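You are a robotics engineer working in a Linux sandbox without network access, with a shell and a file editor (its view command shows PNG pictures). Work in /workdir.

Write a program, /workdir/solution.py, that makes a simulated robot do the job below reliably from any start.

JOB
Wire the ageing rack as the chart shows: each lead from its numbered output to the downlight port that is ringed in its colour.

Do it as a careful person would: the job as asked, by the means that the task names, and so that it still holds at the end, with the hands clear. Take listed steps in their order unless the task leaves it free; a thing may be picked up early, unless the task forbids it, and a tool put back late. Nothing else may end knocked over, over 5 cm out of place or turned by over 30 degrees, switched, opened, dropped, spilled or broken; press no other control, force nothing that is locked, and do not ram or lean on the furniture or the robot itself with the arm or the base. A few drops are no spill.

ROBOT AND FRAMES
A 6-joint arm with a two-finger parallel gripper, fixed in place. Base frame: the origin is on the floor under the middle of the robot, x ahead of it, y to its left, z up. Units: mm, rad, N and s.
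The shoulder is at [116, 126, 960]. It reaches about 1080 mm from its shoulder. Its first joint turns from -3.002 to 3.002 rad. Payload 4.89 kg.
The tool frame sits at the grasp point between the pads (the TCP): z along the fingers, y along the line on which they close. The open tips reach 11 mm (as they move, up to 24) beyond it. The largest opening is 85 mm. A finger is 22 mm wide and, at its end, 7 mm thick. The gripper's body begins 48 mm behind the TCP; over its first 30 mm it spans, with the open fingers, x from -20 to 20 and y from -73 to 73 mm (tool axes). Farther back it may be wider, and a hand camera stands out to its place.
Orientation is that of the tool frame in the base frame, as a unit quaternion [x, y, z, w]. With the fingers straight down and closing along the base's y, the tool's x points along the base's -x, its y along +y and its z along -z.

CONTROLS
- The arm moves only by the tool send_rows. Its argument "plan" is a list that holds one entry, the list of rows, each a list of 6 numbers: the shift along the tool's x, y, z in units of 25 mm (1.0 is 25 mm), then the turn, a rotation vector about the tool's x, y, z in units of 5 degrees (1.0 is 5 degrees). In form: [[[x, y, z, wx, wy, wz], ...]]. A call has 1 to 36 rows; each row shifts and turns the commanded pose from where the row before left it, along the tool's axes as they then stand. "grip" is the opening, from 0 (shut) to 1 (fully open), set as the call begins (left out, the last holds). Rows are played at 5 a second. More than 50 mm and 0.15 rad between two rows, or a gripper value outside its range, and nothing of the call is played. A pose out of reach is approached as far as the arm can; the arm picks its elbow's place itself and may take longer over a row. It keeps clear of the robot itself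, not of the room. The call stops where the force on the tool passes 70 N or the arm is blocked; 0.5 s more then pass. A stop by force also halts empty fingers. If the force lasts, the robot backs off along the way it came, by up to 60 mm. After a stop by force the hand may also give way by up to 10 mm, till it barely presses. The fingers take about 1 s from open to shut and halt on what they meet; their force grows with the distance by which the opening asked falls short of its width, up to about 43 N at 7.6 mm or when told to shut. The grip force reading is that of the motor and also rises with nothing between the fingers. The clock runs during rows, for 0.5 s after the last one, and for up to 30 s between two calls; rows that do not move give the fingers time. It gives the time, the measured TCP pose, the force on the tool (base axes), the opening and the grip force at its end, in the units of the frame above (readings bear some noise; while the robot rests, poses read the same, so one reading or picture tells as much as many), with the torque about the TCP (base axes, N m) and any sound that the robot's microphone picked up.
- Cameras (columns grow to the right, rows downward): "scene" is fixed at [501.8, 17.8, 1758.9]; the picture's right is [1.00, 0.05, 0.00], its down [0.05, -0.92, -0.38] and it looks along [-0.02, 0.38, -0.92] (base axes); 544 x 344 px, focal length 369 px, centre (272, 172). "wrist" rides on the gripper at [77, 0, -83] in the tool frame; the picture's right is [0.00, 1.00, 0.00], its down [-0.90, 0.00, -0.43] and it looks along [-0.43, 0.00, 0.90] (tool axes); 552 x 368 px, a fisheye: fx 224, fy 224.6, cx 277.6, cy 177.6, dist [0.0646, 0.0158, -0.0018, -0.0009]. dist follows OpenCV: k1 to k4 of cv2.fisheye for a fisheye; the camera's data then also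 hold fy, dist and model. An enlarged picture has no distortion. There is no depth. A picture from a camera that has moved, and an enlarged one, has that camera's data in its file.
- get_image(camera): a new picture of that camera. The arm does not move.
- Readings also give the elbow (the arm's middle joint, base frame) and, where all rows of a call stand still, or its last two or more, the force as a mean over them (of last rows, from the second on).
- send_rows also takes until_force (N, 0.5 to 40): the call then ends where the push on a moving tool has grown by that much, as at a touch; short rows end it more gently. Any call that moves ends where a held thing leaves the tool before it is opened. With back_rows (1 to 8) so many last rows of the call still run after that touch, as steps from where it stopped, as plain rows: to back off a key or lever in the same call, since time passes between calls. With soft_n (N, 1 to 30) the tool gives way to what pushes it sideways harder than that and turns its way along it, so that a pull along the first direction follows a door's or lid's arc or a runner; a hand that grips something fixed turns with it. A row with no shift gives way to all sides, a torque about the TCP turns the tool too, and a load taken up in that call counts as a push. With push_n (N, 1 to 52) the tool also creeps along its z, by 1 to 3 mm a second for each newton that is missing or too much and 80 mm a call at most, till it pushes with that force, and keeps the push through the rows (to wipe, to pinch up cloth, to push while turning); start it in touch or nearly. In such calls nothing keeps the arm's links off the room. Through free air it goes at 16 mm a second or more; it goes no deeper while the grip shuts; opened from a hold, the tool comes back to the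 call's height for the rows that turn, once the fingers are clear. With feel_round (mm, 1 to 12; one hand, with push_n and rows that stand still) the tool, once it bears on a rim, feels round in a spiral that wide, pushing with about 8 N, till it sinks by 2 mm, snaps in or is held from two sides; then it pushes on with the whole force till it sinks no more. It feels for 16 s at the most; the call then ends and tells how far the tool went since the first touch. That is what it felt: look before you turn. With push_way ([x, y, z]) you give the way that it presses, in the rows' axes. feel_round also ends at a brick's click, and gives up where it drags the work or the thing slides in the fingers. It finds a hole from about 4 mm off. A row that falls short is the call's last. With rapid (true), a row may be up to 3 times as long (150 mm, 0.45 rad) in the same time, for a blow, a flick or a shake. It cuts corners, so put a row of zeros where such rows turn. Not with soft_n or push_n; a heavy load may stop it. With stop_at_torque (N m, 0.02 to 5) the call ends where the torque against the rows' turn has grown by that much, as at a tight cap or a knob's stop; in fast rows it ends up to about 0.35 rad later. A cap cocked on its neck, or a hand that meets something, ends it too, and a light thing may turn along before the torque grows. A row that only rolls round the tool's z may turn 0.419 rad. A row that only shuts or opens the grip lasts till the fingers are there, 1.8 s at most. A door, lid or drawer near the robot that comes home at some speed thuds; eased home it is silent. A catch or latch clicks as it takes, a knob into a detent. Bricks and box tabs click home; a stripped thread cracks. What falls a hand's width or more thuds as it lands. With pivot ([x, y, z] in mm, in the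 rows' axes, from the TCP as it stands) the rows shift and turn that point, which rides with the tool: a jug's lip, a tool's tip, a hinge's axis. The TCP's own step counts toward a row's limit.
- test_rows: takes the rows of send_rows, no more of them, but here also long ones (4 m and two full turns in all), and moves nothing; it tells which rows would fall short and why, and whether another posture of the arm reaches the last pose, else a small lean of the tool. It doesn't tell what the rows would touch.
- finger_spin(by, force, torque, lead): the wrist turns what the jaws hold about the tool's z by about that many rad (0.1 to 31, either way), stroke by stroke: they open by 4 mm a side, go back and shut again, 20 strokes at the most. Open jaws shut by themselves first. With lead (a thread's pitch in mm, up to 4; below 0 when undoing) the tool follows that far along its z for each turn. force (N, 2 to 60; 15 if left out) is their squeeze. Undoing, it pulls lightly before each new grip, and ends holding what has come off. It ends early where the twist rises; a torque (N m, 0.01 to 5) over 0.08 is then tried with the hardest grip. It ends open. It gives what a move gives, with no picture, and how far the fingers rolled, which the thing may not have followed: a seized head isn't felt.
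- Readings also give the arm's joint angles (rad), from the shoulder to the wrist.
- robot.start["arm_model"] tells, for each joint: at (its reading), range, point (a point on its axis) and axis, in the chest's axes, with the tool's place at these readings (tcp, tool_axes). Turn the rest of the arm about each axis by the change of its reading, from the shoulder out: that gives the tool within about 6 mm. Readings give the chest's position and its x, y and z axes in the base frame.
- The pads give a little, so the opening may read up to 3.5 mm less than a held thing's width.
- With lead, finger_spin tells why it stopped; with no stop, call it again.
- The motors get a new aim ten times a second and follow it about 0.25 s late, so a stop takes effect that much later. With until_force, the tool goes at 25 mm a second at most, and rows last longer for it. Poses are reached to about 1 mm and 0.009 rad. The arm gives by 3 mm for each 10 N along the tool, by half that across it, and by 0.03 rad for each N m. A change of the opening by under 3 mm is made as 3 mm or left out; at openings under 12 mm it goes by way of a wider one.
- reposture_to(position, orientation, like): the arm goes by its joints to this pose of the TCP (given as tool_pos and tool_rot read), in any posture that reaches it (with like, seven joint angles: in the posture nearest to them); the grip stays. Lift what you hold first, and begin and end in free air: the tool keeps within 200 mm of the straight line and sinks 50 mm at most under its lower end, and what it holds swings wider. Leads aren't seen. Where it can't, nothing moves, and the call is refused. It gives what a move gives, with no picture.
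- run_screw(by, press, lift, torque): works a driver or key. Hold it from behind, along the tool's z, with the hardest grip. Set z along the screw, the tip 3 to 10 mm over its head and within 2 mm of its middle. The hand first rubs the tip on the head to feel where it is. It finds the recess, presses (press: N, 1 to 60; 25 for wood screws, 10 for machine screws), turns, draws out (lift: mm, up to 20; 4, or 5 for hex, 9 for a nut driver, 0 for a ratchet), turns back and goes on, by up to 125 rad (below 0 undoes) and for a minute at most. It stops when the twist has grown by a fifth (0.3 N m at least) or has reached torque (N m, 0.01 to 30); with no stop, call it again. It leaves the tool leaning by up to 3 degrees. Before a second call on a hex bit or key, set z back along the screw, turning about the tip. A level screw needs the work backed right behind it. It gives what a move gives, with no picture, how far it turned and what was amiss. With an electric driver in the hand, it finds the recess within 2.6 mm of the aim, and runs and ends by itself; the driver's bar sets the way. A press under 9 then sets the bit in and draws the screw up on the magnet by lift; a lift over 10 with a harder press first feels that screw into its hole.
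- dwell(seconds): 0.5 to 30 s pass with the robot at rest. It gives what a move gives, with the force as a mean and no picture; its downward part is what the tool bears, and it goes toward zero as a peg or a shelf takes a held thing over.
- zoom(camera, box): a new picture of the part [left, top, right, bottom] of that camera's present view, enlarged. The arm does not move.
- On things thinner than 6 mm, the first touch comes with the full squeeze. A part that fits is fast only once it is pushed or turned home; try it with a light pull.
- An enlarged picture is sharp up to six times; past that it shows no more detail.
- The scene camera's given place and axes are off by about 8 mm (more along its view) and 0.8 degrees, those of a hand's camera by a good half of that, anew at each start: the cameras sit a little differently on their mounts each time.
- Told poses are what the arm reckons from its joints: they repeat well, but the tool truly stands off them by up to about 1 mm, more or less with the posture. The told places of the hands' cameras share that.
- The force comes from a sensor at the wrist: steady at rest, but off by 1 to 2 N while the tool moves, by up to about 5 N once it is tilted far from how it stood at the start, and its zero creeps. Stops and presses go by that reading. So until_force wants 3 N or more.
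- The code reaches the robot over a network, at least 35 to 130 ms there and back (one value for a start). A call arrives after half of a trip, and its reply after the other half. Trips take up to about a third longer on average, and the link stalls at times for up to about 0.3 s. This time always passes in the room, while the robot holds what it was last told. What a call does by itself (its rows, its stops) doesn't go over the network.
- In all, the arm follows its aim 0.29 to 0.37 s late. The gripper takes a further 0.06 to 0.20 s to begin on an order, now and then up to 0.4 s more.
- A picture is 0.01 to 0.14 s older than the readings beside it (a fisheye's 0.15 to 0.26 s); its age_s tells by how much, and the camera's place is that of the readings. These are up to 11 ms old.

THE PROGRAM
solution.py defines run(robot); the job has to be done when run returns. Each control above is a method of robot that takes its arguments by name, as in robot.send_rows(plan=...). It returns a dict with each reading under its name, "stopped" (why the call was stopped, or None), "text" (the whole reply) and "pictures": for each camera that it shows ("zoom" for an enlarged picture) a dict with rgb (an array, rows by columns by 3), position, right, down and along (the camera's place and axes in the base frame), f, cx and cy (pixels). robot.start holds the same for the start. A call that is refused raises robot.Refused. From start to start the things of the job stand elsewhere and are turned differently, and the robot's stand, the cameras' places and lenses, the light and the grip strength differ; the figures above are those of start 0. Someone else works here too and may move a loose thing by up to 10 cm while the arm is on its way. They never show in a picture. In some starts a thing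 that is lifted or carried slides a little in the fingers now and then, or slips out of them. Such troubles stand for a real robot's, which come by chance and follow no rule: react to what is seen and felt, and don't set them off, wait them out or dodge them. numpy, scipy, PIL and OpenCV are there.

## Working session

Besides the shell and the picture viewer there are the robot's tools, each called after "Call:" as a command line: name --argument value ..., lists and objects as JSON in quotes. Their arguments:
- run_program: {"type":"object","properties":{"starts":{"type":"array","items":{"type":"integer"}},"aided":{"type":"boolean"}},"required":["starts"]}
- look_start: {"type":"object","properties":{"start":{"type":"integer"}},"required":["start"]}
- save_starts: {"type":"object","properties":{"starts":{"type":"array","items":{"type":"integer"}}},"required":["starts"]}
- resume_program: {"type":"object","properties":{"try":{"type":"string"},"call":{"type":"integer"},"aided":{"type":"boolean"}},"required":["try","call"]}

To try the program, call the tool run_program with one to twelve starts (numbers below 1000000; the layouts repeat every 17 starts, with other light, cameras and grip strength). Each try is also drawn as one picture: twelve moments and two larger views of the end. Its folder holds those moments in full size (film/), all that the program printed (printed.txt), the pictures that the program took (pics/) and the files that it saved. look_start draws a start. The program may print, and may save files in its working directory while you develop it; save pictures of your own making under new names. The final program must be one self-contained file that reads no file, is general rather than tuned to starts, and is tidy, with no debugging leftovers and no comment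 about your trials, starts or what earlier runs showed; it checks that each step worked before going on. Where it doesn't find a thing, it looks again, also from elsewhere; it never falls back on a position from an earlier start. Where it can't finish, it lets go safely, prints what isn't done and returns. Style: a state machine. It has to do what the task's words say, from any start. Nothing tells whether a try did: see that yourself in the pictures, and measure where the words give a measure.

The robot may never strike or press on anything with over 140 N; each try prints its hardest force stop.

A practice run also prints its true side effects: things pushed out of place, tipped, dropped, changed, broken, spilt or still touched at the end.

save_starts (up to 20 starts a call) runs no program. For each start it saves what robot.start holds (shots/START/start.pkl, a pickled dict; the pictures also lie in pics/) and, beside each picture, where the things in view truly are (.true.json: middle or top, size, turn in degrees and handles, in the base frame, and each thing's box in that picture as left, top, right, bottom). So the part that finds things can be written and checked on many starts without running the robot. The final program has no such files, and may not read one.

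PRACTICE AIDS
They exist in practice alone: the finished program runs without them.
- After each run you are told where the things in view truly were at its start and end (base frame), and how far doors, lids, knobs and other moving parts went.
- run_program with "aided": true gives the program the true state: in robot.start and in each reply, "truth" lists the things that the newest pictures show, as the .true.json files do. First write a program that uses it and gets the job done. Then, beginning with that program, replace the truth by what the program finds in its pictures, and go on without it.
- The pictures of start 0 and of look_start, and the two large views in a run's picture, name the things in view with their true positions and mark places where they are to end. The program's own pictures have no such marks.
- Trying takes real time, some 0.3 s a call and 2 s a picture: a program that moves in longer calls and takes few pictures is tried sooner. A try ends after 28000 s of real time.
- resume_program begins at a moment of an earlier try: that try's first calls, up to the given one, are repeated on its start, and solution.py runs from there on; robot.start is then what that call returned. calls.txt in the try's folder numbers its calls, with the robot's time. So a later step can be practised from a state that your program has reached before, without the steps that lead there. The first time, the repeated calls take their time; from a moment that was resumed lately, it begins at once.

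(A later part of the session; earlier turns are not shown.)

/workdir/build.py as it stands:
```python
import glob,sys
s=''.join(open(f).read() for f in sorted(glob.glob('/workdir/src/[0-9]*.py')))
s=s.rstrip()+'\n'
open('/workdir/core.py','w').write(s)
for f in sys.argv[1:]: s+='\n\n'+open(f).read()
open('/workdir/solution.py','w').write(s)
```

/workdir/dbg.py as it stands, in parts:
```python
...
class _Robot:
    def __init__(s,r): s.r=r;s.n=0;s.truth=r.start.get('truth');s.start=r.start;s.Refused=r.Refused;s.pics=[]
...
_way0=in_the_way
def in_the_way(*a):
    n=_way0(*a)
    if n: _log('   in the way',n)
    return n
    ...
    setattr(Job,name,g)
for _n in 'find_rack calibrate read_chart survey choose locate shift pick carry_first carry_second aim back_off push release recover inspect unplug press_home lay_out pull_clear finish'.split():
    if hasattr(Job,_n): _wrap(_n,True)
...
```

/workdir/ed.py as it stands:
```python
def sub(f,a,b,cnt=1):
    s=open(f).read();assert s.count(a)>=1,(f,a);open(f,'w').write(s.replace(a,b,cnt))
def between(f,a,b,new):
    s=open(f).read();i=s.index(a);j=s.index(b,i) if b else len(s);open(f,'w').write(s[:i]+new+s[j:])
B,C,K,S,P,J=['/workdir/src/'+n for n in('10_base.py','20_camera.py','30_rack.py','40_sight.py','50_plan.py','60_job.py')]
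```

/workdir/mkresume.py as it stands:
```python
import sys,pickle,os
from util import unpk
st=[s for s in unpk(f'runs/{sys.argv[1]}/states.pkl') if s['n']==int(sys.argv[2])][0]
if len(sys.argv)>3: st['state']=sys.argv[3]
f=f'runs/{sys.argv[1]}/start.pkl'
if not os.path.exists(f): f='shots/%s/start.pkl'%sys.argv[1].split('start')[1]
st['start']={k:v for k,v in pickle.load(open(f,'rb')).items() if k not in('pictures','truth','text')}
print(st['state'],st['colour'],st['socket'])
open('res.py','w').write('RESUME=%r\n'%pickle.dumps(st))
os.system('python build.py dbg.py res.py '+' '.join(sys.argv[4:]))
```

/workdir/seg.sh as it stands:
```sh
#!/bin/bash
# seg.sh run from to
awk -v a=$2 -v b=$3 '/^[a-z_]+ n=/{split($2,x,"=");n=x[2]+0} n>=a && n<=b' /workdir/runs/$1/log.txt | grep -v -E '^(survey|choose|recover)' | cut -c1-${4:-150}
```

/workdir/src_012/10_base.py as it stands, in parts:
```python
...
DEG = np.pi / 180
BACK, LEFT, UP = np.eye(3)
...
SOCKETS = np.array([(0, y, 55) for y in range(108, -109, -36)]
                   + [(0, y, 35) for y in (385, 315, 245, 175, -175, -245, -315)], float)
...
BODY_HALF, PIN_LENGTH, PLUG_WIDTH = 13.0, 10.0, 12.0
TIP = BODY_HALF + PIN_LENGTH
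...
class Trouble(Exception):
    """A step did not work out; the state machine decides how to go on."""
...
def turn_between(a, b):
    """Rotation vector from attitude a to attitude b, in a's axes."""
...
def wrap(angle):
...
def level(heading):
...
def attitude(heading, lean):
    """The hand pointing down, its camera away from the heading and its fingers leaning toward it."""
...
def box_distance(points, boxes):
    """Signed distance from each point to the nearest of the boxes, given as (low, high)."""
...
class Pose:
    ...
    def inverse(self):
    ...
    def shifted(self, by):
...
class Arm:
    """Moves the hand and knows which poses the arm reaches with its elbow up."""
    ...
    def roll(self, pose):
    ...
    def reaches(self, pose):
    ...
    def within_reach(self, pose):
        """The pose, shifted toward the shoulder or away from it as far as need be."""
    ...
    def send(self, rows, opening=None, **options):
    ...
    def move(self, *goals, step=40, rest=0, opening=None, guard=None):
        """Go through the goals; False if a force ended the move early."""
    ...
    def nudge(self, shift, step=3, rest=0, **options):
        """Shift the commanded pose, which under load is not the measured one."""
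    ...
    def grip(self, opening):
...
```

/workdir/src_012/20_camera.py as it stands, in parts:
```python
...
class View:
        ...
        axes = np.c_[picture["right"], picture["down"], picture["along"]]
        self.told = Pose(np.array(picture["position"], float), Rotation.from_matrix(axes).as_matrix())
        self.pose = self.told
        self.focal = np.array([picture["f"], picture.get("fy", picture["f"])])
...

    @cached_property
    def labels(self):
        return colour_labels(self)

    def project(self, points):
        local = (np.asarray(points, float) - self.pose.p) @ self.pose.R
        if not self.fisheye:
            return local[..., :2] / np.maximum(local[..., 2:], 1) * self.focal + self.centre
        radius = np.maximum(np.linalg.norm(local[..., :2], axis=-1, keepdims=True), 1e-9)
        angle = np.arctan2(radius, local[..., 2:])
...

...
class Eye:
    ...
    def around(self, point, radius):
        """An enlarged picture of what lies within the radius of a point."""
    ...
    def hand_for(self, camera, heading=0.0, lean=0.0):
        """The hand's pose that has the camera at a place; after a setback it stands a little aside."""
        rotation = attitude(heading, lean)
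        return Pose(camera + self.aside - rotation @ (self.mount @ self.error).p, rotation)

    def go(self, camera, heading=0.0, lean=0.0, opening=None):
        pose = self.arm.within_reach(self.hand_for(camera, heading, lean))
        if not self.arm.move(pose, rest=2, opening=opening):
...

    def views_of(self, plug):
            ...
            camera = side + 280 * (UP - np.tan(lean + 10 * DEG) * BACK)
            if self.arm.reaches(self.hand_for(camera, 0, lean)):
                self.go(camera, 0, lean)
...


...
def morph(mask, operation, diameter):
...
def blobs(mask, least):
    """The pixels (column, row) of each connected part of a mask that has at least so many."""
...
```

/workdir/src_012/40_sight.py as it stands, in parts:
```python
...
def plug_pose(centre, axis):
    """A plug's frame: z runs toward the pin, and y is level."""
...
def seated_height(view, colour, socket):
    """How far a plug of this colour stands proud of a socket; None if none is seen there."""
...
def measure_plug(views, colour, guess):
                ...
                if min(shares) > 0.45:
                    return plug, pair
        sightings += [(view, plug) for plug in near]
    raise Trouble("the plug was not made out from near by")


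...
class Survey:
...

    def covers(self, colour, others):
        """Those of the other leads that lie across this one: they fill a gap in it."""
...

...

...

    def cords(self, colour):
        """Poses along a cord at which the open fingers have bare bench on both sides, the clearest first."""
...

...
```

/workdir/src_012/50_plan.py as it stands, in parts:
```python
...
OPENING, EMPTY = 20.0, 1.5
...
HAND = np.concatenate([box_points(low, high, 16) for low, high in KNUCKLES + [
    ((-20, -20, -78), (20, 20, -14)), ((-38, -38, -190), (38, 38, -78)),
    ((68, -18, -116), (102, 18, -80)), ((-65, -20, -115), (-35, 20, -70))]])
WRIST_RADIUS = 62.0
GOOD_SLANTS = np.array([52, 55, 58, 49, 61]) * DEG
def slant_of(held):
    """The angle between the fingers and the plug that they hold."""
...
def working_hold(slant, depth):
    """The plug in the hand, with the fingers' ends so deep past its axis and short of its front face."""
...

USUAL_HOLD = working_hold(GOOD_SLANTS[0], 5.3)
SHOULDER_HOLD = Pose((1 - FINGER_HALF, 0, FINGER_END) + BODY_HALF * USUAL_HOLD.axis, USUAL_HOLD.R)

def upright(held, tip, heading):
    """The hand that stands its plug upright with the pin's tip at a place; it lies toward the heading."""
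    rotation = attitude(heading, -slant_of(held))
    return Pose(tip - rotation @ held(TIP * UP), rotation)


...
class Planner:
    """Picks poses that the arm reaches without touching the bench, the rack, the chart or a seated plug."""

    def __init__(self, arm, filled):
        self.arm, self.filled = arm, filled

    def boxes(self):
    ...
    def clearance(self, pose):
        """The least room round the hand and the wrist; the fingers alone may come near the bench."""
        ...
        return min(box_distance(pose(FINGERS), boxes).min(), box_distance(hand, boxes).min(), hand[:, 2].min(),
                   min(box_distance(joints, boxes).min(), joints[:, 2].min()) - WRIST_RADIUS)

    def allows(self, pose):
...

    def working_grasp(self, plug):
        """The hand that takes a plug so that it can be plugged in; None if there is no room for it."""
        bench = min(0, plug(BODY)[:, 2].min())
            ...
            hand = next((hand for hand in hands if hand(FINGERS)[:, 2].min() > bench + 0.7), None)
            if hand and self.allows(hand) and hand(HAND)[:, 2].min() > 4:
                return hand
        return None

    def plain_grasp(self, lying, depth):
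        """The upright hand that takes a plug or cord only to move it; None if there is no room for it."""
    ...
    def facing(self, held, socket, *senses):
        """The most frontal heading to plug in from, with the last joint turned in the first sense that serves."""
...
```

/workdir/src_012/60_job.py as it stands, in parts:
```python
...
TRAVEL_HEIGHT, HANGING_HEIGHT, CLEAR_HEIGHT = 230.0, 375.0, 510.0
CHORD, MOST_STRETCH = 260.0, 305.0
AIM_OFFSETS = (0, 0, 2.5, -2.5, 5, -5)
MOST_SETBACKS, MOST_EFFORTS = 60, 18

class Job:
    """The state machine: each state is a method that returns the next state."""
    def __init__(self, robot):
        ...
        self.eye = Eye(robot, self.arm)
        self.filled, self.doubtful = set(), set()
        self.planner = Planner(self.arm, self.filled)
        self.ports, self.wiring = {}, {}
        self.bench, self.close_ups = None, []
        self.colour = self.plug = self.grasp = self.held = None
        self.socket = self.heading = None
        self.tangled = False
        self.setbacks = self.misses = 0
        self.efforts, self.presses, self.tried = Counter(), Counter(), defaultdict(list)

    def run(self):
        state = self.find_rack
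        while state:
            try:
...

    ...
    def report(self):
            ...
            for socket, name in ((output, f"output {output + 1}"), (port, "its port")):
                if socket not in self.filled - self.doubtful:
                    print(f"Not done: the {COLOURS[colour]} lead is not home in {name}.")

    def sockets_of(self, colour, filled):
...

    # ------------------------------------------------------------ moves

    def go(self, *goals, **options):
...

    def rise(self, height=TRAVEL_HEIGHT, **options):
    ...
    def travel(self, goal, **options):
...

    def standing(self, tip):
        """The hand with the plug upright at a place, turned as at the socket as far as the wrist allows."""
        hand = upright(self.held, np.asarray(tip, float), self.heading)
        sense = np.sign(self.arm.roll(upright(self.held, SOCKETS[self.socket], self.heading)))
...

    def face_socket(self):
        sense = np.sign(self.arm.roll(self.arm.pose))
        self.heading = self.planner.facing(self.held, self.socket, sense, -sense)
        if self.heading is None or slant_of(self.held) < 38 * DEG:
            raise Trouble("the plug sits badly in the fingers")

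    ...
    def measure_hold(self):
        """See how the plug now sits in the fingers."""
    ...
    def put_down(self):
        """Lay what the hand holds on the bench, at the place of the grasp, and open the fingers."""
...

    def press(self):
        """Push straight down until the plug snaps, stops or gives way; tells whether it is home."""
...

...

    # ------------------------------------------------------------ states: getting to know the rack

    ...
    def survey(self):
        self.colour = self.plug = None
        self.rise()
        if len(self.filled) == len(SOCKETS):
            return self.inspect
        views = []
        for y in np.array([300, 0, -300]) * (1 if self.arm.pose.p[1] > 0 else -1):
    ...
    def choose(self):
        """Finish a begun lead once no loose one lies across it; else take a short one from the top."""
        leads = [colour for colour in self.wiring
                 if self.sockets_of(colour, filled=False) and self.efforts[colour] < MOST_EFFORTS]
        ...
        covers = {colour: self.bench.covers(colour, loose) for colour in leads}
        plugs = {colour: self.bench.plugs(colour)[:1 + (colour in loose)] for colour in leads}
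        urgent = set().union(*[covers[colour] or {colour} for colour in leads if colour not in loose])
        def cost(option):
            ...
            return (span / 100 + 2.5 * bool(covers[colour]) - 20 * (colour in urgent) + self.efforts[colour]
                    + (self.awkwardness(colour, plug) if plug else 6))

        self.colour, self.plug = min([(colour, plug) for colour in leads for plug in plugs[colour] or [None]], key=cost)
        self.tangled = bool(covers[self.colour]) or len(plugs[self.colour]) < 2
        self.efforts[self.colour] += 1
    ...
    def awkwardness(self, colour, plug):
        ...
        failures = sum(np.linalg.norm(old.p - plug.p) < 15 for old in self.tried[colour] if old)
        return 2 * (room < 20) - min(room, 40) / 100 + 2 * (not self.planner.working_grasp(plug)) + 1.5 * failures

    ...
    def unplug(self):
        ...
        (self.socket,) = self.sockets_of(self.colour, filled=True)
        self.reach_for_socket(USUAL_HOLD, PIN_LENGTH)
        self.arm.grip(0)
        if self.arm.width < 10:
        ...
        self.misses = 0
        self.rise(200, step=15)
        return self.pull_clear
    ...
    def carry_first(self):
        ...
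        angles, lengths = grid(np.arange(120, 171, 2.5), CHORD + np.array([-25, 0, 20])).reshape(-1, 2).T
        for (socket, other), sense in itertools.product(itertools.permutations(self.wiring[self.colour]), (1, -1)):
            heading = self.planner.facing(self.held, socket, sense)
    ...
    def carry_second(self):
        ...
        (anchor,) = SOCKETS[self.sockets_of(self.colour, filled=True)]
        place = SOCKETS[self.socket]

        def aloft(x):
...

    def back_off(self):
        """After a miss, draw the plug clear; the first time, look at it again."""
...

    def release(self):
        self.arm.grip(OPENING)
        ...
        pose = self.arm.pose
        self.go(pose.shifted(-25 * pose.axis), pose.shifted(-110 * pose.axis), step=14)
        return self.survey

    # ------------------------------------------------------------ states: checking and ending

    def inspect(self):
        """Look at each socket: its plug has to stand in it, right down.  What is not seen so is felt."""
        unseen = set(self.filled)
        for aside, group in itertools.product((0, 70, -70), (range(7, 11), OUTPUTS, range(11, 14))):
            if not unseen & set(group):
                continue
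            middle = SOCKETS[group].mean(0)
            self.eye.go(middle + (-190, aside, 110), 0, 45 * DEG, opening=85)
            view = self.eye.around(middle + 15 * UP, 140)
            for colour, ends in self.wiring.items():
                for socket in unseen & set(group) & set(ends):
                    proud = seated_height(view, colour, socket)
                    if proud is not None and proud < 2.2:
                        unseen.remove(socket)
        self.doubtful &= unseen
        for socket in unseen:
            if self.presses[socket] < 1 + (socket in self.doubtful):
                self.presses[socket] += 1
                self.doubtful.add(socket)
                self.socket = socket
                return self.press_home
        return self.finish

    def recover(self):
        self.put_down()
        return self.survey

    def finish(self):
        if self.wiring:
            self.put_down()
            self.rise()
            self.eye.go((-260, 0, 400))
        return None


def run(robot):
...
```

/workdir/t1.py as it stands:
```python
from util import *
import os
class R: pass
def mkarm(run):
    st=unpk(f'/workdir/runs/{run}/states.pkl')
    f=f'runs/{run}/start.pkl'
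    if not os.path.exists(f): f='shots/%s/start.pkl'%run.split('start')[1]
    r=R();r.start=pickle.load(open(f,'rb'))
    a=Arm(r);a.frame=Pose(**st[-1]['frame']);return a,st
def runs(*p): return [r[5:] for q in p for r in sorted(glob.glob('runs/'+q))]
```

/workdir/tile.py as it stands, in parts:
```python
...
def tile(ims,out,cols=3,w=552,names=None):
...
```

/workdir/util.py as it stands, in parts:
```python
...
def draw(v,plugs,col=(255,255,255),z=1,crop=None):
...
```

```bash
cd /workdir && cat > e1.py <<'E'
from ed import *
# ---- sight
sub(S,"""                    return plug, pair
""","""                    return plug.shifted(max(0, PLUG_WIDTH / 2 - 0.7 - plug.p[2]) * UP), pair
""")
between(S,"    def covers(self","    def cords(self",'''    def crossings(self, colour, other):
        """How often the other lead lies across this one: it fills a gap in it."""
        own = self.labels == colour
        bridges = morph(own, cv2.MORPH_DILATE, 13) & morph(self.labels == other, cv2.MORPH_DILATE, 5)
        pieces, joined = blobs(own, 12), ndimage.label(own | bridges, np.ones((3, 3)))[0]
        return len(pieces) - len({joined[piece[0, 1], piece[0, 0]] for piece in pieces})

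''')
# ---- planner
sub(P,"WRIST_RADIUS = 62.0","WRIST_RADIUS, FOREARM_HEIGHT = 62.0, 80.0")
sub(P,'''def upright(held, tip, heading):
    """The hand that stands its plug upright with the pin's tip at a place; it lies toward the heading."""
    rotation = attitude(heading, -slant_of(held))''','''def upright(held, tip, heading, tilt=0.0):
    """The hand that stands its plug with the pin's tip at a place; it lies toward the heading.

    The plug is upright, or its cord end leans away from the heading by the tilt.
    """
    rotation = attitude(heading, tilt - slant_of(held))''')
sub(P,'''    def __init__(self, arm, filled):
        self.arm, self.filled = arm, filled
''','''    def __init__(self, arm, filled, targets=()):
        self.arm, self.filled, self.targets = arm, filled, targets
''')
sub(P,'''                   min(box_distance(joints, boxes).min(), joints[:, 2].min()) - WRIST_RADIUS)''',
'''                   box_distance(joints, boxes).min() - WRIST_RADIUS, joints[:, 2].min() - FOREARM_HEIGHT)''')
sub(P,'''    def working_grasp(self, plug):
        """The hand that takes a plug so that it can be plugged in; None if there is no room for it."""''',
'''    @cached_property
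    def senses(self):
        """For each slant, the senses in which the last joint may stand turned at one of the target sockets."""
        return {slant: [sense for sense, socket in itertools.product((1, -1), self.targets)
                        if self.facing(working_hold(slant + 2 * DEG, 5.3), socket, sense) is not None]
                for slant in GOOD_SLANTS}

    def working_grasp(self, plug):
        """The hand that takes a plug so that it can go into a target socket; None if there is no such hand."""''')
sub(P,'''            if hand and self.allows(hand) and hand(HAND)[:, 2].min() > 4:
                return hand
''','''            if hand and self.allows(hand) and hand(HAND)[:, 2].min() > 4:
                free = (1, -1) if len(self.targets) > 1 else near_senses(self.arm.roll(hand))
                if set(free) & set(self.senses[slant]):
                    return hand
''')
sub(P,'''def in_the_way(''','''def near_senses(roll):
    """The senses in which the last joint can go to its end without winding a held cord round the hand."""
    return [sense for sense in ((1, -1) if roll > 0 else (-1, 1)) if sense * roll > -0.4]


def in_the_way(''')
# ---- job
sub(J,"MOST_SETBACKS, MOST_EFFORTS = 60, 18","""ENTRY, CORD_TILT = np.array([-28.0, 0, 22]), 40 * DEG
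MOST_PROUD = 1.4
MOST_SETBACKS, MOST_EFFORTS, MOST_RESEATS = 60, 18, 5""")
between(J,"        self.filled, self.doubtful = set(), set()","    def run(self)",'''        self.ports, self.wiring = {}, {}
        self.filled, self.unchecked, self.proud = set(), set(), {}
        self.planner = Planner(self.arm, self.filled)
        self.bench, self.close_ups = None, []
        self.colour = self.plug = self.grasp = self.held = None
        self.socket = self.heading = None
        self.tangled = self.inspected = False
        self.setbacks = self.misses = 0
        self.efforts, self.reseats, self.tried = Counter(), Counter(), defaultdict(list)

''')
sub(J,"if socket not in self.filled - self.doubtful:","if socket not in self.filled or socket in self.proud:")
sub(J,'''    def standing(self, tip):
        """The hand with the plug upright at a place, turned as at the socket as far as the wrist allows."""
        hand = upright(self.held, np.asarray(tip, float), self.heading)''','''    def standing(self, tip, tilt=0.0):
        """The hand with the plug standing at a place, turned as at the socket as far as the wrist allows."""
        hand = upright(self.held, np.asarray(tip, float), self.heading, tilt)''')
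sub(J,'''    def face_socket(self):
        sense = np.sign(self.arm.roll(self.arm.pose))
        self.heading = self.planner.facing(self.held, self.socket, sense, -sense)
''','''    def face_socket(self, *far_senses):
        senses = near_senses(self.arm.roll(self.arm.pose))
        self.heading = self.planner.facing(self.held, self.socket, *senses, *far_senses)
''')
between(J,"    def press(self)","    # ------------------------------------------------------------ states: getting",'''    def press(self, most):
        """Push straight down until the plug has snapped in or bears that load; tells whether it gave way instead."""
        zero, stroke, snapped = self.arm.force, 7.0, False
        for _ in range(12):
            moved = self.arm.nudge(-stroke * UP, step=1.8)
            depth, load = self.depth(), (self.arm.force - zero)[2]
            entered = depth > 1.5
            if snapped and depth > 7.5:
                break
            snapped |= "snap" in self.arm.reading["text"]
            if not moved or load > (most if entered else 11) or (depth > 11 and not snapped):
                break
            stroke = 4.5 if entered else 2.0
        gave_way = not snapped and depth > 11 and load < most
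        for _ in range(4):
            load = (self.arm.force - zero)[2]
            if load > 4:
                self.arm.nudge(load / 2.2 * UP, step=5)
        return gave_way

    def draw_out(self):
        zero = self.arm.force
        for _ in range(12):
            if self.depth() < -4:
                return
            if (self.arm.force - zero)[2] < -50:
                break
            self.arm.nudge(5 * UP, step=2)
        self.unchecked.add(self.socket)
        self.release()
        raise Trouble("the plug does not come out of its socket")

    def reach_for_socket(self, hold, depth):
        """Shut the fingers where they would have this hold on a plug so deep in the socket."""
        self.unchecked.add(self.socket)
        self.arm.grip(OPENING)
        self.held, self.grasp = hold, None
        self.face_socket(1, -1)
        hand = self.standing(SOCKETS[self.socket] - depth * UP)
        if (np.linalg.norm(hand.p - self.arm.pose.p) > 50
                or abs(self.arm.roll(hand) - self.arm.roll(self.arm.pose)) > 1):
            self.travel(hand.shifted(-110 * hand.axis))
            self.go(hand.shifted(-30 * hand.axis), step=14)
        self.go(hand, step=4, guard=10, rest=2)
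        self.arm.grip(0)

    def take_out(self):
        """Pull the plug from the socket and lift it over the cords; tells whether there was one."""
        self.reach_for_socket(USUAL_HOLD, PIN_LENGTH - self.proud.get(self.socket, 0))
        found = self.arm.width > 10
        if found:
            self.draw_out()
            spare = SOCKETS[list(self.wiring[self.colour])].mean(0) * LEFT + (-160, 0, PLUG_WIDTH / 2)
            self.grasp = plug_pose(spare, BACK) @ USUAL_HOLD.inverse()
            self.go(self.standing(SOCKETS[self.socket] + 105 * UP), step=5, guard=15)
            if self.arm.width < 10:
                raise Trouble("the plug has slipped from the fingers")
        self.note(self.socket, None)
        self.misses = 0
        return found

    def note(self, socket, proud):
        """Keep in mind how far the socket's plug stands proud, or with None that the socket is empty."""
        self.unchecked.discard(socket)
        self.filled.discard(socket)
        self.proud.pop(socket, None)
        if proud is not None:
            self.filled.add(socket)
            if proud >= MOST_PROUD:
                self.proud[socket] = proud

''')
sub(J,'''        self.rise()
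        if len(self.filled) == len(SOCKETS):
            return self.inspect
        views = []''','''        self.rise()
        views = []''')
between(J,"        leads = [colour for colour in self.wiring","        plugs = {colour",'''        leads = self.open_leads()
        loose = [colour for colour in leads if not self.sockets_of(colour, filled=True)]
        crossings = Counter({pair: self.bench.crossings(*pair) for pair in itertools.permutations(leads, 2)})
        covers = {colour: {other for other in loose
                           if crossings[colour, other] > (0 if colour in loose else crossings[other, colour])}
                  for colour in leads}
        planners = {colour: Planner(self.arm, self.filled, self.sockets_of(colour, filled=False)) for colour in leads}
''')
sub(J,"(self.awkwardness(colour, plug) if plug else 6))","(self.awkwardness(colour, plug) + 2 * (not planners[colour].working_grasp(plug)) if plug else 6))")
sub(J," + 2 * (not self.planner.working_grasp(plug)) + 1.5"," + 1.5")
sub(J,"        self.tangled = bool(covers","        self.planner = planners[self.colour]\n        self.tangled = bool(covers")
sub(J,'''    # ------------------------------------------------------------ moves
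''','''    def open_leads(self):
        return [colour for colour in self.wiring
                if self.sockets_of(colour, filled=False) and self.efforts[colour] < MOST_EFFORTS]

    # ------------------------------------------------------------ moves
''')
between(J,"        self.reach_for_socket(USUAL_HOLD, PIN_LENGTH)\n","        self.rise(200, step=15)",'''        if not self.take_out():
            return self.release
''')
between(J,"        for (socket, other), sense in itertools.product","    def back_off",'''        for (socket, other), sense, side in itertools.product(itertools.permutations(self.wiring[self.colour]),
                                                              (1, -1), (1, -1)):
            heading = self.planner.facing(self.held, socket, sense)
            if heading is None:
                continue
            places = SOCKETS[socket] * (1, 1, 0) + lengths[:, None] * [level(side * a * DEG) for a in angles]
            room = np.minimum(*[self.bench.room(self.colour, places + back * BACK) for back in (0, 40)])
            beside_hand = np.abs(wrap(heading - side * angles * DEG)) / DEG
            worth = (np.minimum(room, 60) - 0.5 * np.abs(angles - 131) - 0.5 * np.maximum(0, 45 - beside_hand)
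                     - 0.1 * np.abs(lengths - CHORD) - np.maximum(0, np.abs(places[:, 0] + 190) - 35)
                     + 8 * side * np.sign(SOCKETS[other, 1] - SOCKETS[socket, 1]) + 5 * side * sense
                     - 200 * (self.planner.facing(FLAT_HOLD, other, -side) is None))
            options.append((worth.max(), socket, side, heading, places[worth.argmax()]))
        if not options:
            raise Trouble("the plug sits badly in the fingers")
        _, self.socket, side, self.heading, place = max(options, key=lambda option: option[0])
        self.rise(220, step=20)
        x, y, z = self.arm.pose.p
        over = place - 25 * side * LEFT + HANGING_HEIGHT * UP
        self.go(self.standing((min(x, -90), y, max(z, HANGING_HEIGHT))), self.standing(over), step=20, rest=4)
        self.go(self.standing(over - 70 * UP), step=15)
        return self.approach

    def approach(self):
        """Come to the socket from the front, after a look at the plug."""
        self.go(self.standing(SOCKETS[self.socket] + (-95, 0, 60)), step=15, rest=2)
        self.measure_hold()
        return self.aim

    def carry_second(self):
        """Lift the rest of the lead.  Come down in front of the other cords, tilted so that the slack falls behind."""
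        (self.socket,) = self.sockets_of(self.colour, filled=False)
        (anchor,) = SOCKETS[self.sockets_of(self.colour, filled=True)]
        place = SOCKETS[self.socket]

        def aloft(x):
            spare = MOST_STRETCH ** 2 - x ** 2 - (place[1] - anchor[1]) ** 2
            return x, place[1], anchor[2] + np.sqrt(np.clip(spare, 80 ** 2, 220 ** 2))

        self.face_socket()
        self.go(self.standing(aloft(-130)), step=20, rest=2, guard=15)
        self.measure_hold()
        way = aloft(40), place + (20, 0, 100), place + ENTRY + 65 * UP, place + ENTRY
        self.go(*[self.standing(tip, CORD_TILT) for tip in way], step=15, guard=15)
        return self.aim

    def aim(self):
        """Feel for the rack's top.  Then sweep the cords from round the socket with the pin, and stop over it."""
        if self.arm.width < 10:
            raise Trouble("the plug has slipped from the fingers")
        place = SOCKETS[self.socket]
        ring = [place + level(np.pi + angle) * (17, 11, 0) for angle in np.linspace(0, 2 * np.pi, 9)]
        feeler = ring[(0, 1, -2)[(self.misses + self.reseats[self.socket]) % 3]]
        self.go(self.standing(place + ENTRY), self.standing(feeler + 6 * UP), step=12, rest=2)
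        if self.arm.nudge(-18 * UP, step=1.2, until_force=3):
            raise Trouble("the pin did not meet the rack")
        sight = (self.held(TIP * UP) - (self.eye.mount @ self.eye.error).p) * (1, 0, 1)
        self.held = self.held.shifted(-sight * (self.depth() - 0.4) / (sight @ self.held.axis))
        self.arm.nudge(3 * UP)
        sweep = [self.standing(tip + 1.2 * UP) for tip in ring]
        self.arm.move(*[hand for hand in sweep if self.planner.clearance(hand) > 1.5], step=5, rest=1, guard=8)
        offset = AIM_OFFSETS[self.misses] * level(self.heading)
        self.go(self.standing(place + offset + 1.5 * UP), step=4, rest=3)
        return self.push

    def push(self):
        self.inspected = False
        gave_way = self.press(33 + 4 * self.reseats[self.socket])
        if self.depth() < 3.5:
            return self.back_off
        self.unchecked.add(self.socket)
        return self.press_home if gave_way else self.release

    def press_home(self):
        """Press on the shoulders of a plug that stands in its socket; so it cannot slide in the fingers."""
        self.reach_for_socket(SHOULDER_HOLD, 1.0)
        self.press(38 + 3 * self.reseats[self.socket])
        return self.release

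''')
between(J,"        place = SOCKETS[self.socket]\n        if self.misses == 1:","    def release",'''        if self.misses > 1:
            return self.aim
        self.go(self.standing(SOCKETS[self.socket] + ENTRY), step=12)
        return self.approach

''')
between(J,"pose.shifted(-110 * pose.axis), step=14)\n        return self.survey","    def finish",'''pose.shifted(-110 * pose.axis), step=14)
        return self.review

    # ------------------------------------------------------------ states: checking and ending

    def review(self):
        """Check what was just done before going on; when no lead is left, check every socket once more."""
        if not (self.unchecked or self.open_leads() or self.inspected):
            self.unchecked, self.inspected = set(self.filled), True
        if self.unchecked:
            return self.check
        return self.survey if self.open_leads() else self.finish

    def check(self):
        """Look at a socket from the side: its plug has to stand in it, right down.  What is not seen so is felt."""
        self.socket = max(self.unchecked, key=lambda socket: SOCKETS[socket, 1])
        self.colour = next(colour for colour, ends in self.wiring.items() if self.socket in ends)
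        place, heights = SOCKETS[self.socket], []
        for heading in np.array([20, -20, 0]) * DEG:
            hand = self.eye.hand_for(place - 200 * level(heading) + 70 * UP, heading, 55 * DEG)
            if self.planner.allows(hand):
                (self.go if np.linalg.norm(turn_between(hand.R, self.arm.pose.R)) < 1 else self.travel)(hand, rest=2)
                proud = seated_height(self.eye.around(place + 15 * UP, 30), self.colour, self.socket)
                heights += [] if proud is None else [proud]
            if heights and np.median(heights) < MOST_PROUD and not self.inspected:
                break
        self.note(self.socket, np.median(heights) if heights else MOST_PROUD)
        return self.reseat if self.socket in self.proud and self.reseats[self.socket] < MOST_RESEATS else self.review

    def reseat(self):
        """A plug stands proud, as it does with a cord under it: take it out and plug it in anew."""
        self.reseats[self.socket] += 1
        if not self.take_out():
            return self.release
        return self.carry_second if self.sockets_of(self.colour, filled=True) else self.approach

    def recover(self):
        self.put_down()
        return self.review

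''')
sub(C,"            if self.arm.reaches(self.hand_for(camera, 0, lean)):","            if self.arm.reaches(self.hand_for(camera + self.aside, 0, lean)):")
sub(C,'''        """The hand's pose that has the camera at a place; after a setback it stands a little aside."""
        rotation = attitude(heading, lean)
        return Pose(camera + self.aside - rotation''','''        """The hand's pose that has the camera at a place."""
        rotation = attitude(heading, lean)
        return Pose(camera - rotation''')
sub(C,'''        pose = self.arm.within_reach(self.hand_for(camera, heading, lean))''','''        """Bring the camera to a place; after a setback it stands a little aside."""
        pose = self.arm.within_reach(self.hand_for(camera + self.aside, heading, lean))''')
sub('dbg.py',"recover inspect unplug","recover review check reseat approach unplug")
E
python e1.py && python build.py dbg.py && cat > t2.py <<'E'
from t1 import *
import time
for run in runs('012*'):
    a,st=mkarm(run);mount=Pose(**st[-1]['mount'])
    P=Planner(a,set(range(14)))
    o=[]
    for s in (7,8,9,10,0,1,2,3,4,5,6,11,12,13):
        ok=''
        for h in np.array([20,-20,0])*DEG:
            R=attitude(h,55*DEG);hand=Pose(SOCKETS[s]-200*level(h)+70*UP-R@mount.p,R)
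            ok+='y' if P.allows(hand) else 'r' if not a.reaches(hand) else 'c'
        f=[P.facing(working_hold(60*DEG,5.3),s,k) for k in (1,-1)]
        o.append(ok+':'+','.join('x' if h is None else '%.0f'%(h/DEG-180) for h in f))
    print(run[-3:],' '.join(o))
E
python t2.py
```

```text
171 yyy:36,0 yyy:33,0 yyy:27,0 yyy:24,-6 yyy:x,-9 yyy:15,-12 yyy:12,-15 yyy:9,x yyy:6,x yyy:3,x yyy:0,x yyy:0,x yyy:0,-36 yyy:0,x
174 yyy:24,-3 yyy:21,-9 yyy:15,-12 yyy:12,-18 yyy:6,-21 yyy:6,x yyy:3,x yyy:0,x yyy:0,x yyy:0,x yyy:0,x yyy:0,x yyy:0,x yyy:0,x
175 yyy:30,0 yyy:24,-3 yyy:21,-9 yyy:15,-12 yyy:9,-18 yyy:6,x yyy:6,x yyy:3,x yyy:0,x yyy:0,x yyy:0,x yyy:0,x yyy:0,x yyy:0,x
176 yyy:24,-3 yyy:21,-9 yyy:15,-12 yyy:12,-18 yyy:6,-21 yyy:6,x yyy:3,x yyy:0,x yyy:0,x yyy:0,x yyy:0,x yyy:0,x yyy:0,x yyy:0,x
178 yyy:33,0 yyy:30,0 yyy:27,-3 yyy:21,-6 yyy:x,-12 yyy:15,-15 yyy:12,-15 yyy:9,x yyy:9,x yyy:6,x yyy:3,x yyy:0,x yyy:0,-33 yyy:0,-39
179 yyy:24,-6 yyy:18,-9 yyy:12,-15 yyy:6,-21 yyy:3,-24 yyy:0,x yyy:0,x yyy:0,x yyy:0,x yyy:0,x yyy:0,x yyy:0,x yyy:0,x yyy:0,x
181 yyy:27,-3 yyy:21,-6 yyy:15,-12 yyy:12,-15 yyy:6,-21 yyy:3,x yyy:0,x yyy:0,x yyy:0,x yyy:0,x yyy:0,x yyy:0,x yyy:0,x yyy:0,x
182 yyy:27,0 yyy:21,-6 yyy:15,-12 yyy:9,-15 yyy:6,-21 yyy:3,x yyy:0,x yyy:0,x yyy:0,x yyy:0,x yyy:0,x yyy:0,x yyy:0,x yyy:0,x
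183 yyy:36,0 yyy:33,0 yyy:27,0 yyy:21,-6 yyy:x,-9 yyy:15,-12 yyy:12,-15 yyy:9,x yyy:6,x yyy:3,x yyy:0,x yyy:0,x yyy:0,-36 yyy:0,x
184 yyy:33,0 yyy:30,0 yyy:24,-3 yyy:18,-9 yyy:12,-15 yyy:9,-15 yyy:6,x yyy:3,x yyy:0,x yyy:0,x yyy:0,x yyy:0,x yyy:0,x yyy:0,x
185 yyy:36,0 yyy:30,0 yyy:27,-3 yyy:21,-6 yyy:x,-12 yyy:15,-12 yyy:12,-15 yyy:9,x yyy:6,x yyy:3,x yyy:3,x yyy:0,x yyy:0,-36 yyy:0,-39
186 yyy:33,0 yyy:27,0 yyy:24,-3 yyy:18,-9 yyy:12,-15 yyy:12,-15 yyy:9,x yyy:6,x yyy:3,x yyy:0,x yyy:0,x yyy:0,x yyy:0,-39 yyy:0,x
```

```bash
cd /workdir && python - <<'E'
from ed import *
sub(P,"USUAL_HOLD = working_hold(GOOD_SLANTS[0], 5.3)","USUAL_HOLD, FLAT_HOLD = working_hold(52 * DEG, 5.3), working_hold(60 * DEG, 5.3)")
E
cat > stop.py <<'E'
_survey0=Job.survey
def survey(self):
    self.count=getattr(self,'count',0)+1
    if self.count>STOP: return None
    return _survey0(self)
Job.survey=survey
STOP=2
E
grep -E '^(carry|push)' runs/012_start179/log.txt | head -6; python mkresume.py 012_start179 82 carry_second stop.py
```

```text
carry_first n=31 t=51 orange 
push n=39 t=75 orange 12
push n=50 t=95 orange 12
carry_second n=85 t=157 orange 
push n=92 t=176 orange 6
carry_first n=118 t=220 blue Traceback (most recent call last):
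  File "/workdir/mkresume.py", line 3, in <module>
    st=[s for s in unpk(f'runs/{sys.argv[1]}/states.pkl') if s['n']==int(sys.argv[2])][0]
       ~~~~~~~~~~~~~~~~~~~~~~~~~~~~~~~~~~~~~~~~~~~~~~~~~~~~~~~~~~~~~~~~~~~~~~~~~~~~~~~^^^
IndexError: list index out of range
```

```bash
cd /workdir && python mkresume.py 012_start179 85 carry_second stop.py
```

```text
carry_second 1 12
```

Call:
resume_program --try "012_start179" --call 85 --aided true

```text
start 179: the program ran to its end; ended at 468 s after 135 calls; force stops 0; side effects: none; picture: runs/013_start179/film.png
truly, at the start (base frame, mm): red lead middle [433.0, 423.0, 743.0]; red plug middle [445.0, 544.0, 746.0], turned -16.0 degrees; red plug middle [496.0, 526.0, 746.0], turned -16.0 degrees; yellow lead middle [258.0, 475.0, 742.0]; yellow plug middle [326.0, 576.0, 746.0], turned -46.0 degrees; yellow plug middle [362.0, 538.0, 746.0], turned -46.0 degrees; blue lead middle [492.0, 316.0, 743.0]; blue plug middle [586.0, 393.0, 746.0], turned -63.0 degrees; blue plug middle [610.0, 347.0, 746.0], turned -63.0 degrees; green lead middle [445.0, 375.0, 744.0]; green plug middle [515.0, 475.0, 746.0], turned -49.0 degrees; green plug middle [550.0, 435.0, 746.0], turned -50.0 degrees; black lead middle [777.0, 122.0, 745.0]; black plug middle [768.0, 239.0, 746.0], turned -12.0 degrees; black plug middle [822.0, 239.0, 746.0], turned -14.0 degrees; orange lead middle [607.0, 273.0, 743.0]
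truly, at the end (base frame, mm): red lead middle [433.0, 423.0, 743.0]; red plug middle [445.0, 544.0, 746.0], turned -16.0 degrees; red plug middle [496.0, 526.0, 746.0], turned -16.0 degrees; yellow lead middle [258.0, 475.0, 742.0]; yellow plug middle [326.0, 576.0, 746.0], turned -46.0 degrees; yellow plug middle [362.0, 538.0, 746.0], turned -46.0 degrees; blue lead middle [629.0, 577.0, 835.0]; blue plug middle [523.0, 630.0, 789.0], turned 122.0 degrees; blue plug middle [645.0, 507.0, 808.0], turned 109.0 degrees; green lead middle [445.0, 375.0, 744.0]; green plug middle [515.0, 475.0, 746.0], turned -49.0 degrees; green plug middle [550.0, 435.0, 746.0], turned -50.0 degrees; black lead middle [776.0, 122.0, 745.0]; black plug middle [755.0, 241.0, 746.0], turned -2.0 degrees; black plug middle [822.0, 239.0, 746.0], turned -14.0 degrees; orange lead middle [809.0, 359.0, 823.0]
Not done: the red lead is not home in output 1.
Not done: the red lead is not home in its port.
Not done: the yellow lead is not home in output 3.
Not done: the yellow lead is not home in its port.
Not done: the green lead is not home in output 6.
Not done: the green lead is not home in its port.
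Not done: the purple lead is not home in output 5.
Not done: the purple lead is not home in its port.
Not done: the black lead is not home in output 4.
Not done: the black lead is not home in its port.
filled 4 sim 468 real 354 cpu 10
```

```bash
cd /workdir && ./seg.sh 013_start179 0 400 130 | grep -v '^      d' ; python pushes.py 013_start179 -a; cat > chk.py <<'E'
from t1 import *
import sys
ims=[];names=[]
for a in sys.argv[3:]:
    run,*ns=a.split(':');V=views(run)
    for v in V.values():
        if v.state=='check' and (not ns or str(v.n) in ns):
            s=v.d['socket'];pl=plug_pose(SOCKETS[s]+13*UP,-UP)
            ims.append(np.ascontiguousarray(draw(v,[pl],z=1)[::-1,::-1]));names.append('%s s%d n%d'%(run[9:],s,v.n))
tile(ims,'pics/t.png',int(sys.argv[1]),int(sys.argv[2]),names)
E
python chk.py 4 380 013_start179
```

```text
carry_second n=86 t=157 orange 
   fit [88] [-129.  -108.2  277.9] h101 p-88.9 [0.9] moved [-0.1  0.2  0.3] [-0.  -0.9 11.1]
   hold [ 1.2  0.  24.1] 52.9 w 13.3
aim n=89 t=183 orange 6
      # 91 stopped in row 7: the force on the tool changed by as much as was asked; the commanded pos []
push n=94 t=196 orange 6
      # 98  ['heard: snap']
release n=101 t=205 orange 
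review n=103 t=209 orange 
check n=103 t=209 orange 
   fit [105] [   0.  -108.1   68.6] h-75 p-89.9 [0.73] moved [ 0.   0.1 -0.6] [-0.1  0.   4.8]
review n=105 t=216 orange 
locate n=112 t=226 blue 
   fit [114, 116] [-121.9   32.8    6.5] h-18 p-0.4 [0.99, 0.98] moved [ 0.4 -0.   0.6] [-0.2  1.2 -1.5] err [-0.4 -0.3 -1.5] 90
pick n=116 t=234 blue 
   fit [118] [-122.    32.7    6.4] h-18 p-0.7 [0.97] moved [ 0.1 -0.2 -0. ] [0.2 0.3 1.2] err [-0.5 -0.1 -1.5] 90
carry_first n=122 t=245 blue 
approach n=125 t=255 blue 
   fit [127] [-94.  245.9 118.6] h161 p-87.5 [0.87] moved [-0.1  0.1 -0. ] [ 0.1 -2.7  0.3] err [-0.5  0.1 -1.2] 4
   hold [ 1.4  0.  24.1] 54.4 w 12.1
aim n=127 t=260 blue 9
      # 129 stopped in row 9: the force on the tool changed by as much as was asked; the commanded pos []
push n=132 t=274 blue 9
press_home n=139 t=283 blue 
release n=149 t=299 blue 
review n=151 t=303 blue 
check n=151 t=303 blue 
   fit [153] [  0.2 244.5  50.9] h112 p-88.5 [0.79] moved [ 0.2  0.5 -2.9] [ 1.4 -0.6  2.8] err [ 0.  0. -1.] 4
   fit [155] [  0.  245.1  50.5] h-116 p-89.6 [0.78] moved [ 0.  -0.1 -2.5] [-0.4 -0.1 18. ] err [ 0.4  0.5 -1.3] 4
   fit [157] [ -0.  244.8  50.2] h91 p-89.3 [0.77] moved [-0.   0.2 -2.2] [ 0.7 -0.   0.1] err [ 0.2  0.3 -1.7] 4
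reseat n=157 t=314 blue 
approach n=166 t=339 blue 
   fit [168] [-94.  244.2 117.6] h164 p-87.5 [0.87] moved [ 0.8  0.1 -0.1] [ 0.  -2.5  0.4] err [-0.6 -0.2 -0.3] 4
   hold [ 2.1  0.  25.5] 54.5 w 12.1
aim n=168 t=342 blue 9
      # 170 stopped in row 9: the force on the tool changed by as much as was asked; the commanded pos []
push n=173 t=356 blue 9
      # 178  ['heard: snap']
release n=181 t=366 blue 
review n=183 t=370 blue 
check n=183 t=370 blue 
   fit [185] [  0.1 244.7  48.5] h113 p-89.0 [0.72] moved [ 0.1  0.3 -0.5] [ 0.9 -0.4  2.6] err [ 0.1  0.2 -1.4] 3
review n=185 t=377 blue 
locate n=192 t=387 blue 
   fit [194, 196] [-138.3   -7.7    5.4] h-126 p-0.7 [1.0, 0.97] moved [0.7 0.1 0.4] [-0.1  1.6  9.2] err [-2.5  0.   0.6] 90
pick n=196 t=396 blue 
   fit [198] [-138.6   -7.6    5.6] h-126 p-0.2 [0.75] moved [-0.2 -0.2  0.1] [-0.2 -0.5  9.7] err [-2.2  0.6  0.6] 90
carry_second n=202 t=409 blue 
   fit [204] [-130.2   71.9  272.4] h134 p-89.6 [0.69] moved [-0.5  0.5  0.6] [-0.  -0.1 -6.3] err [-0.9  0.7 -0.4] 1
   fit [204] [-130.1   72.9  273. ] h40 p-82.3 [0.33] moved [-1.2 -0.2 -0.2] [-0.1 -7.2 -4.9] err [-0.3  1.5 -0.1] 1
   fit [204] [-129.    71.6  273. ] h-165 p-80.9 [0.57] moved [ 0.4 -0.1 -0.1] [ 0.   3.9 -4.1] err [-1.8  1.2  0.4] 1
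   fit [204] [-125.4   71.6  272.8] h133 p-87.1 [0.26] moved [0.2 0.2 0.1] [ 0.  -2.6  0.1] err [-4.4  3.9  0.2] 1
   fit [204] [-126.2   72.3  272.7] h1 p-78.6 [0.21] moved [-0.9  0.4  0.2] [0.1 0.1 2.9] err [-3.   3.9 -1.2] 1
   fit [204] [-126.5   71.8  272. ] h166 p-74.3 [0.4] moved [-0.5  0.7  1.2] [-0.1 -5.1  0.3] err [-3.5  3.3  0.4] 1
   fit [204] [-131.5   71.1  273.7] h122 p-89.5 [0.56] moved [ 1.9 -0.8 -0.7] [ 0.1 -0.2 -0.9] err [-0.4 -0.7  0.8] 1
   fit [204] [-133.2   71.6  273. ] h-5 p-77.3 [0.49] moved [0.4 0.1 0.1] [-0.1  1.9 -6.5] err [ 1.3 -1.5  0.5] 1
   fit [204] [-132.9   71.8  273.3] h177 p-77.8 [0.48] moved [ 0.3 -0.2 -0.4] [-0.1 -0.7 -5.7] err [ 1.3 -1.2  0. ] 1
   hold [ 0.7  0.  24.6] 52.6 w 13.3
aim n=205 t=435 blue 1
      # 207 stopped in row 9: the force on the tool changed by as much as was asked; the commanded pos []
push n=210 t=449 blue 1
      # 213  ['heard: snap']
release n=216 t=456 blue 
review n=218 t=460 blue 
check n=218 t=460 blue 
   fit [220] [ 0.  71.9 68.7] h-112 p-89.9 [0.86] moved [ 0.   0.1 -0.7] [-0.1 -0.   4.3] err [-1.2  0.1 -0.2] 1
review n=220 t=468 blue 
179 n=94 ora 6 4.4/6 6.1/10 8.6/14 SNAP 13.0/15 13.0/22 13.1/5
179 n=132 blu 9 2.1/10 4.0/15 5.0/20 7.0/27 10.6/27 12.3/33 12.3/8
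179 PRESS n=139 3.8/14w5.6 4.0/23w5.6 4.1/29w5.6 6.6/36w5.3 7.0/44w5.3
179 n=173 blu 9 2.4/12 4.1/17 5.1/22 6.3/28 SNAP 11.5/28 13.0/33 13.0/6
179 n=210 blu 1 3.4/9 4.9/14 SNAP 8.8/16 9.9/22 9.8/6
```

View /workdir/pics/t.png

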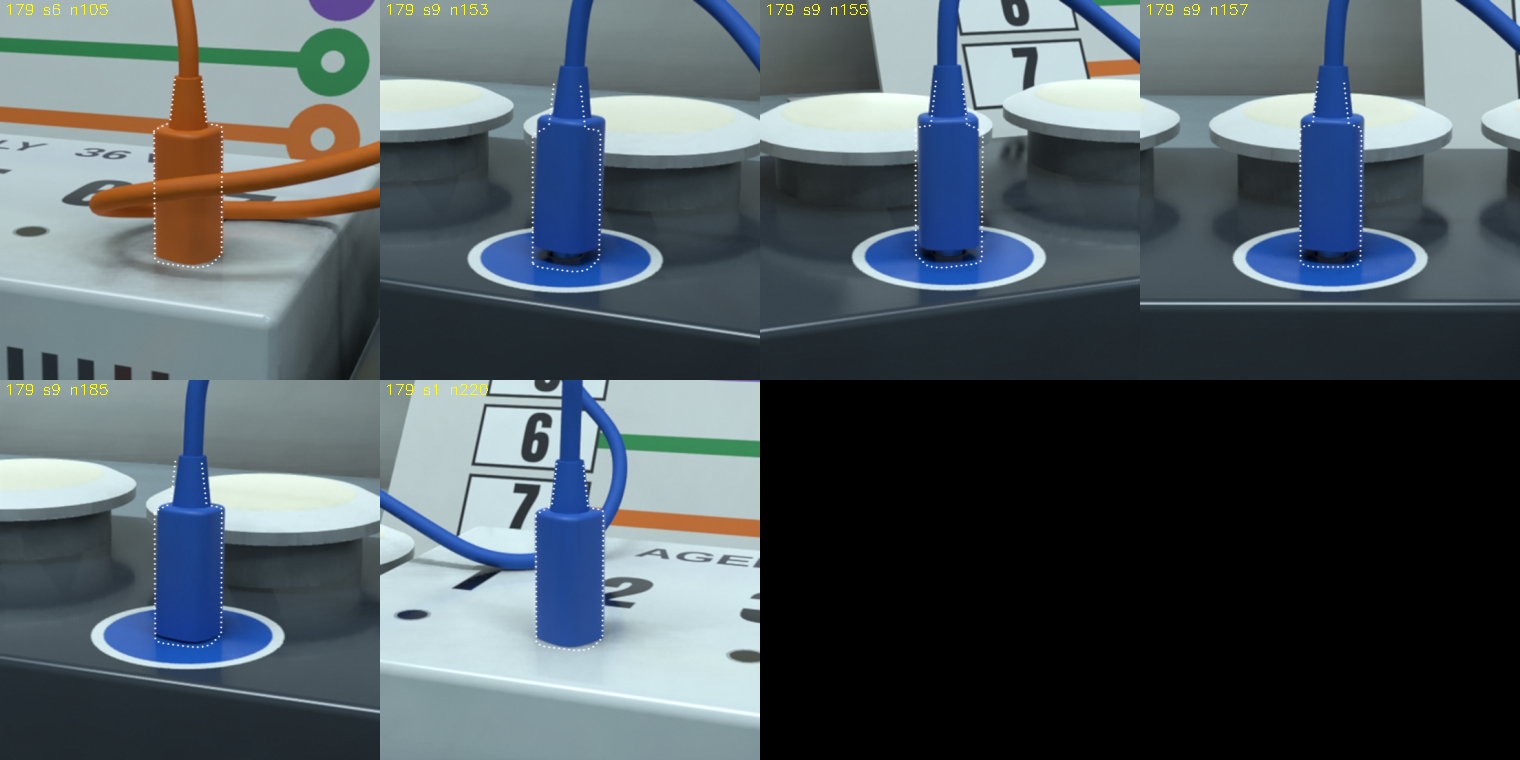

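```bash
cd /workdir && ./seg.sh 013_start179 89 100 130;  ./seg.sh 013_start179 127 148 130; ./seg.sh 013_start179 168 180 130
```

```text
aim n=89 t=183 orange 6
      # 91 stopped in row 7: the force on the tool changed by as much as was asked; the commanded pos []
      d -2.4 [ 2.  -0.1  5.6] [-17.8  -0.1] 13.3
push n=94 t=196 orange 6
      d 4.4 [ 1.8 -1.4  5.5] [ 0.1 -0.1] 13.3
      d 6.1 [ 3.  -2.5  9.6] [ 0.5 -0.7] 13.3
      d 8.6 [ 4.1 -3.3 13.5] [ 0.8 -1.1] 13.3
      # 98  ['heard: snap']
      d 13.0 [ 4.2 -3.3 15.2] [ 0.6 -1.2] 13.3
      d 13.0 [ 3.5 -3.  22.5] [ 0.6 -1.2] 13.3
      d 13.1 [ 4.6 -2.8  4.6] [ 0.5 -1. ] 13.3
aim n=127 t=260 blue 9
      # 129 stopped in row 9: the force on the tool changed by as much as was asked; the commanded pos []
      d 0.5 [ 2.7 -1.7  5.1] [-17.3  -1.1] 12.1
push n=132 t=274 blue 9
      d 2.1 [ 1.7 -1.7 10.3] [ 0.9 -0.9] 12.1
      d 4.0 [ 0.3 -1.7 15. ] [ 0.6 -0.4] 12.1
      d 5.0 [ 0.9 -1.1 20.3] [ 1.1 -0.4] 12.1
      d 7.0 [ 3.6 -0.9 26.6] [ 2.2 -0.8] 12.1
      d 10.6 [ 4.5 -3.1 26.9] [ 2.1 -0.6] 12.1
      d 12.3 [ 3.5 -3.5 32.6] [ 2.5 -0.7] 12.1
      d 12.3 [ 4.4 -0.7  8.5] [ 1.9 -0.5] 12.1
press_home n=139 t=283 blue 
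      d 3.8 [ 0.4 -2.3 14.2] [-0.6 -0.4] 5.6
      d 4.0 [ 0.5 -2.5 23.3] [-0.1 -0.8] 5.6
      d 4.1 [ 3.  -2.  29.2] [ 0.5 -0.5] 5.6
      d 6.6 [-1.9 -2.6 35.7] [0.5 0.1] 5.3
      d 7.0 [-2.3 -3.7 43.8] [ 0.8 -0. ] 5.3
aim n=168 t=342 blue 9
      # 170 stopped in row 9: the force on the tool changed by as much as was asked; the commanded pos []
      d 0.1 [ 2.8 -1.4  4.4] [-11.5  -7.5] 12.1
push n=173 t=356 blue 9
      d 2.4 [ 2.8 -2.4 11.5] [-0.   0.4] 12.1
      d 4.1 [ 1.3 -3.3 16.8] [ 0.3 -0.2] 12.1
      d 5.1 [ 1.5 -3.5 22.5] [ 0.3 -0.3] 12.1
      d 6.3 [ 3.1 -3.1 27.6] [ 2.3 -0.3] 12.1
      # 178  ['heard: snap']
      d 11.5 [ 0.6 -2.5 27.7] [ 1.2 -0.3] 12.1
      d 13.0 [ 0.4 -4.8 32.8] [ 1.2 -0.2] 12.1
      d 13.0 [ 2.3 -1.8  5.7] [ 0.4 -0.1] 12.1
```

```bash
cd /workdir && cat > x1.py <<'E'
def xpress(self,most,wig):
    a=self.arm;a.nudge(0*UP,rest=3);zero=a.force;o=[];sn=False
    for k in range(12):
        if wig and k:
            R=a.pose.R.T
            pts=[wig*level(t)*(t<6.2)-4.5*UP*min(1,(i+1)/3) for i,t in enumerate(np.arange(7)*np.pi/3)]
            a.send([np.r_[R@d/25,0,0,0] for d in np.diff([np.zeros(3)]+pts,axis=0)]+[np.zeros(6)]*3)
        else: a.nudge(-(4.5 if k else 7)*UP,step=1.8,rest=3)
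        f=a.force-zero;d=self.depth();s='snap' in a.reading['text']
        o.append('%s%.1f/%.0f(%.0f,%.0f)'%('SNAP ' if s else '',d,f[2],f[0],f[1]))
        if s or f[2]>most or d>11.5: break
    w=a.width
    for _ in range(4):
        load=(a.force-zero)[2]
        if load>4: a.nudge(load/2.2*UP,step=5)
    return ' '.join(o)+' w%.1f'%w
def exp(self):
    place=SOCKETS[self.socket]
    for rep in range(3):
      for name in 'deep boot+wig loose loose+wig boot'.split():
        if name=='deep': self.reach_for_socket(working_hold(52*DEG,15),4.0)
        else:
            g=Arm.grip
            if 'loose' in name: Arm.grip=lambda s,o:g(s,o or 7)
            self.reach_for_socket(SHOULDER_HOLD,1.0)
            Arm.grip=g
        print(name,xpress(self,42,1.2 if 'wig' in name else 0))
        self.reach_for_socket(USUAL_HOLD,9);self.draw_out()
        self.go(self.standing(place+2*UP),step=4,rest=3);self.press(14)
    self.release()
Job.exp=exp
E
python pushes.py 012_start179 -a | grep 'blu 9'; tail -3 runs/013_start179/calls.txt | cut -c1-100; python mkresume.py 013_start179 139 exp x1.py; grep -n -E '^ *(13[6-9]|140|5[2-5])\b' runs/013_start179/calls.txt | cut -c1-150
```

```text
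179 n=126 blu 9 3.0/9 5.3/13 8.2/15 SNAP 9.8/21 12.0/26
218 460.3 s send_rows
219 467.9 s send_rows
220 468.0 s zoom
exp 4 9
52:52 97.4 s send_rows
53:53 98.7 s send_rows
54:54 100.2 s send_rows
55:55 101.5 s send_rows
136:136 279.5 s send_rows
137:137 280.8 s send_rows
138:138 282.1 s send_rows
139:139 283.4 s send_rows
140:140 285.4 s send_rows
```

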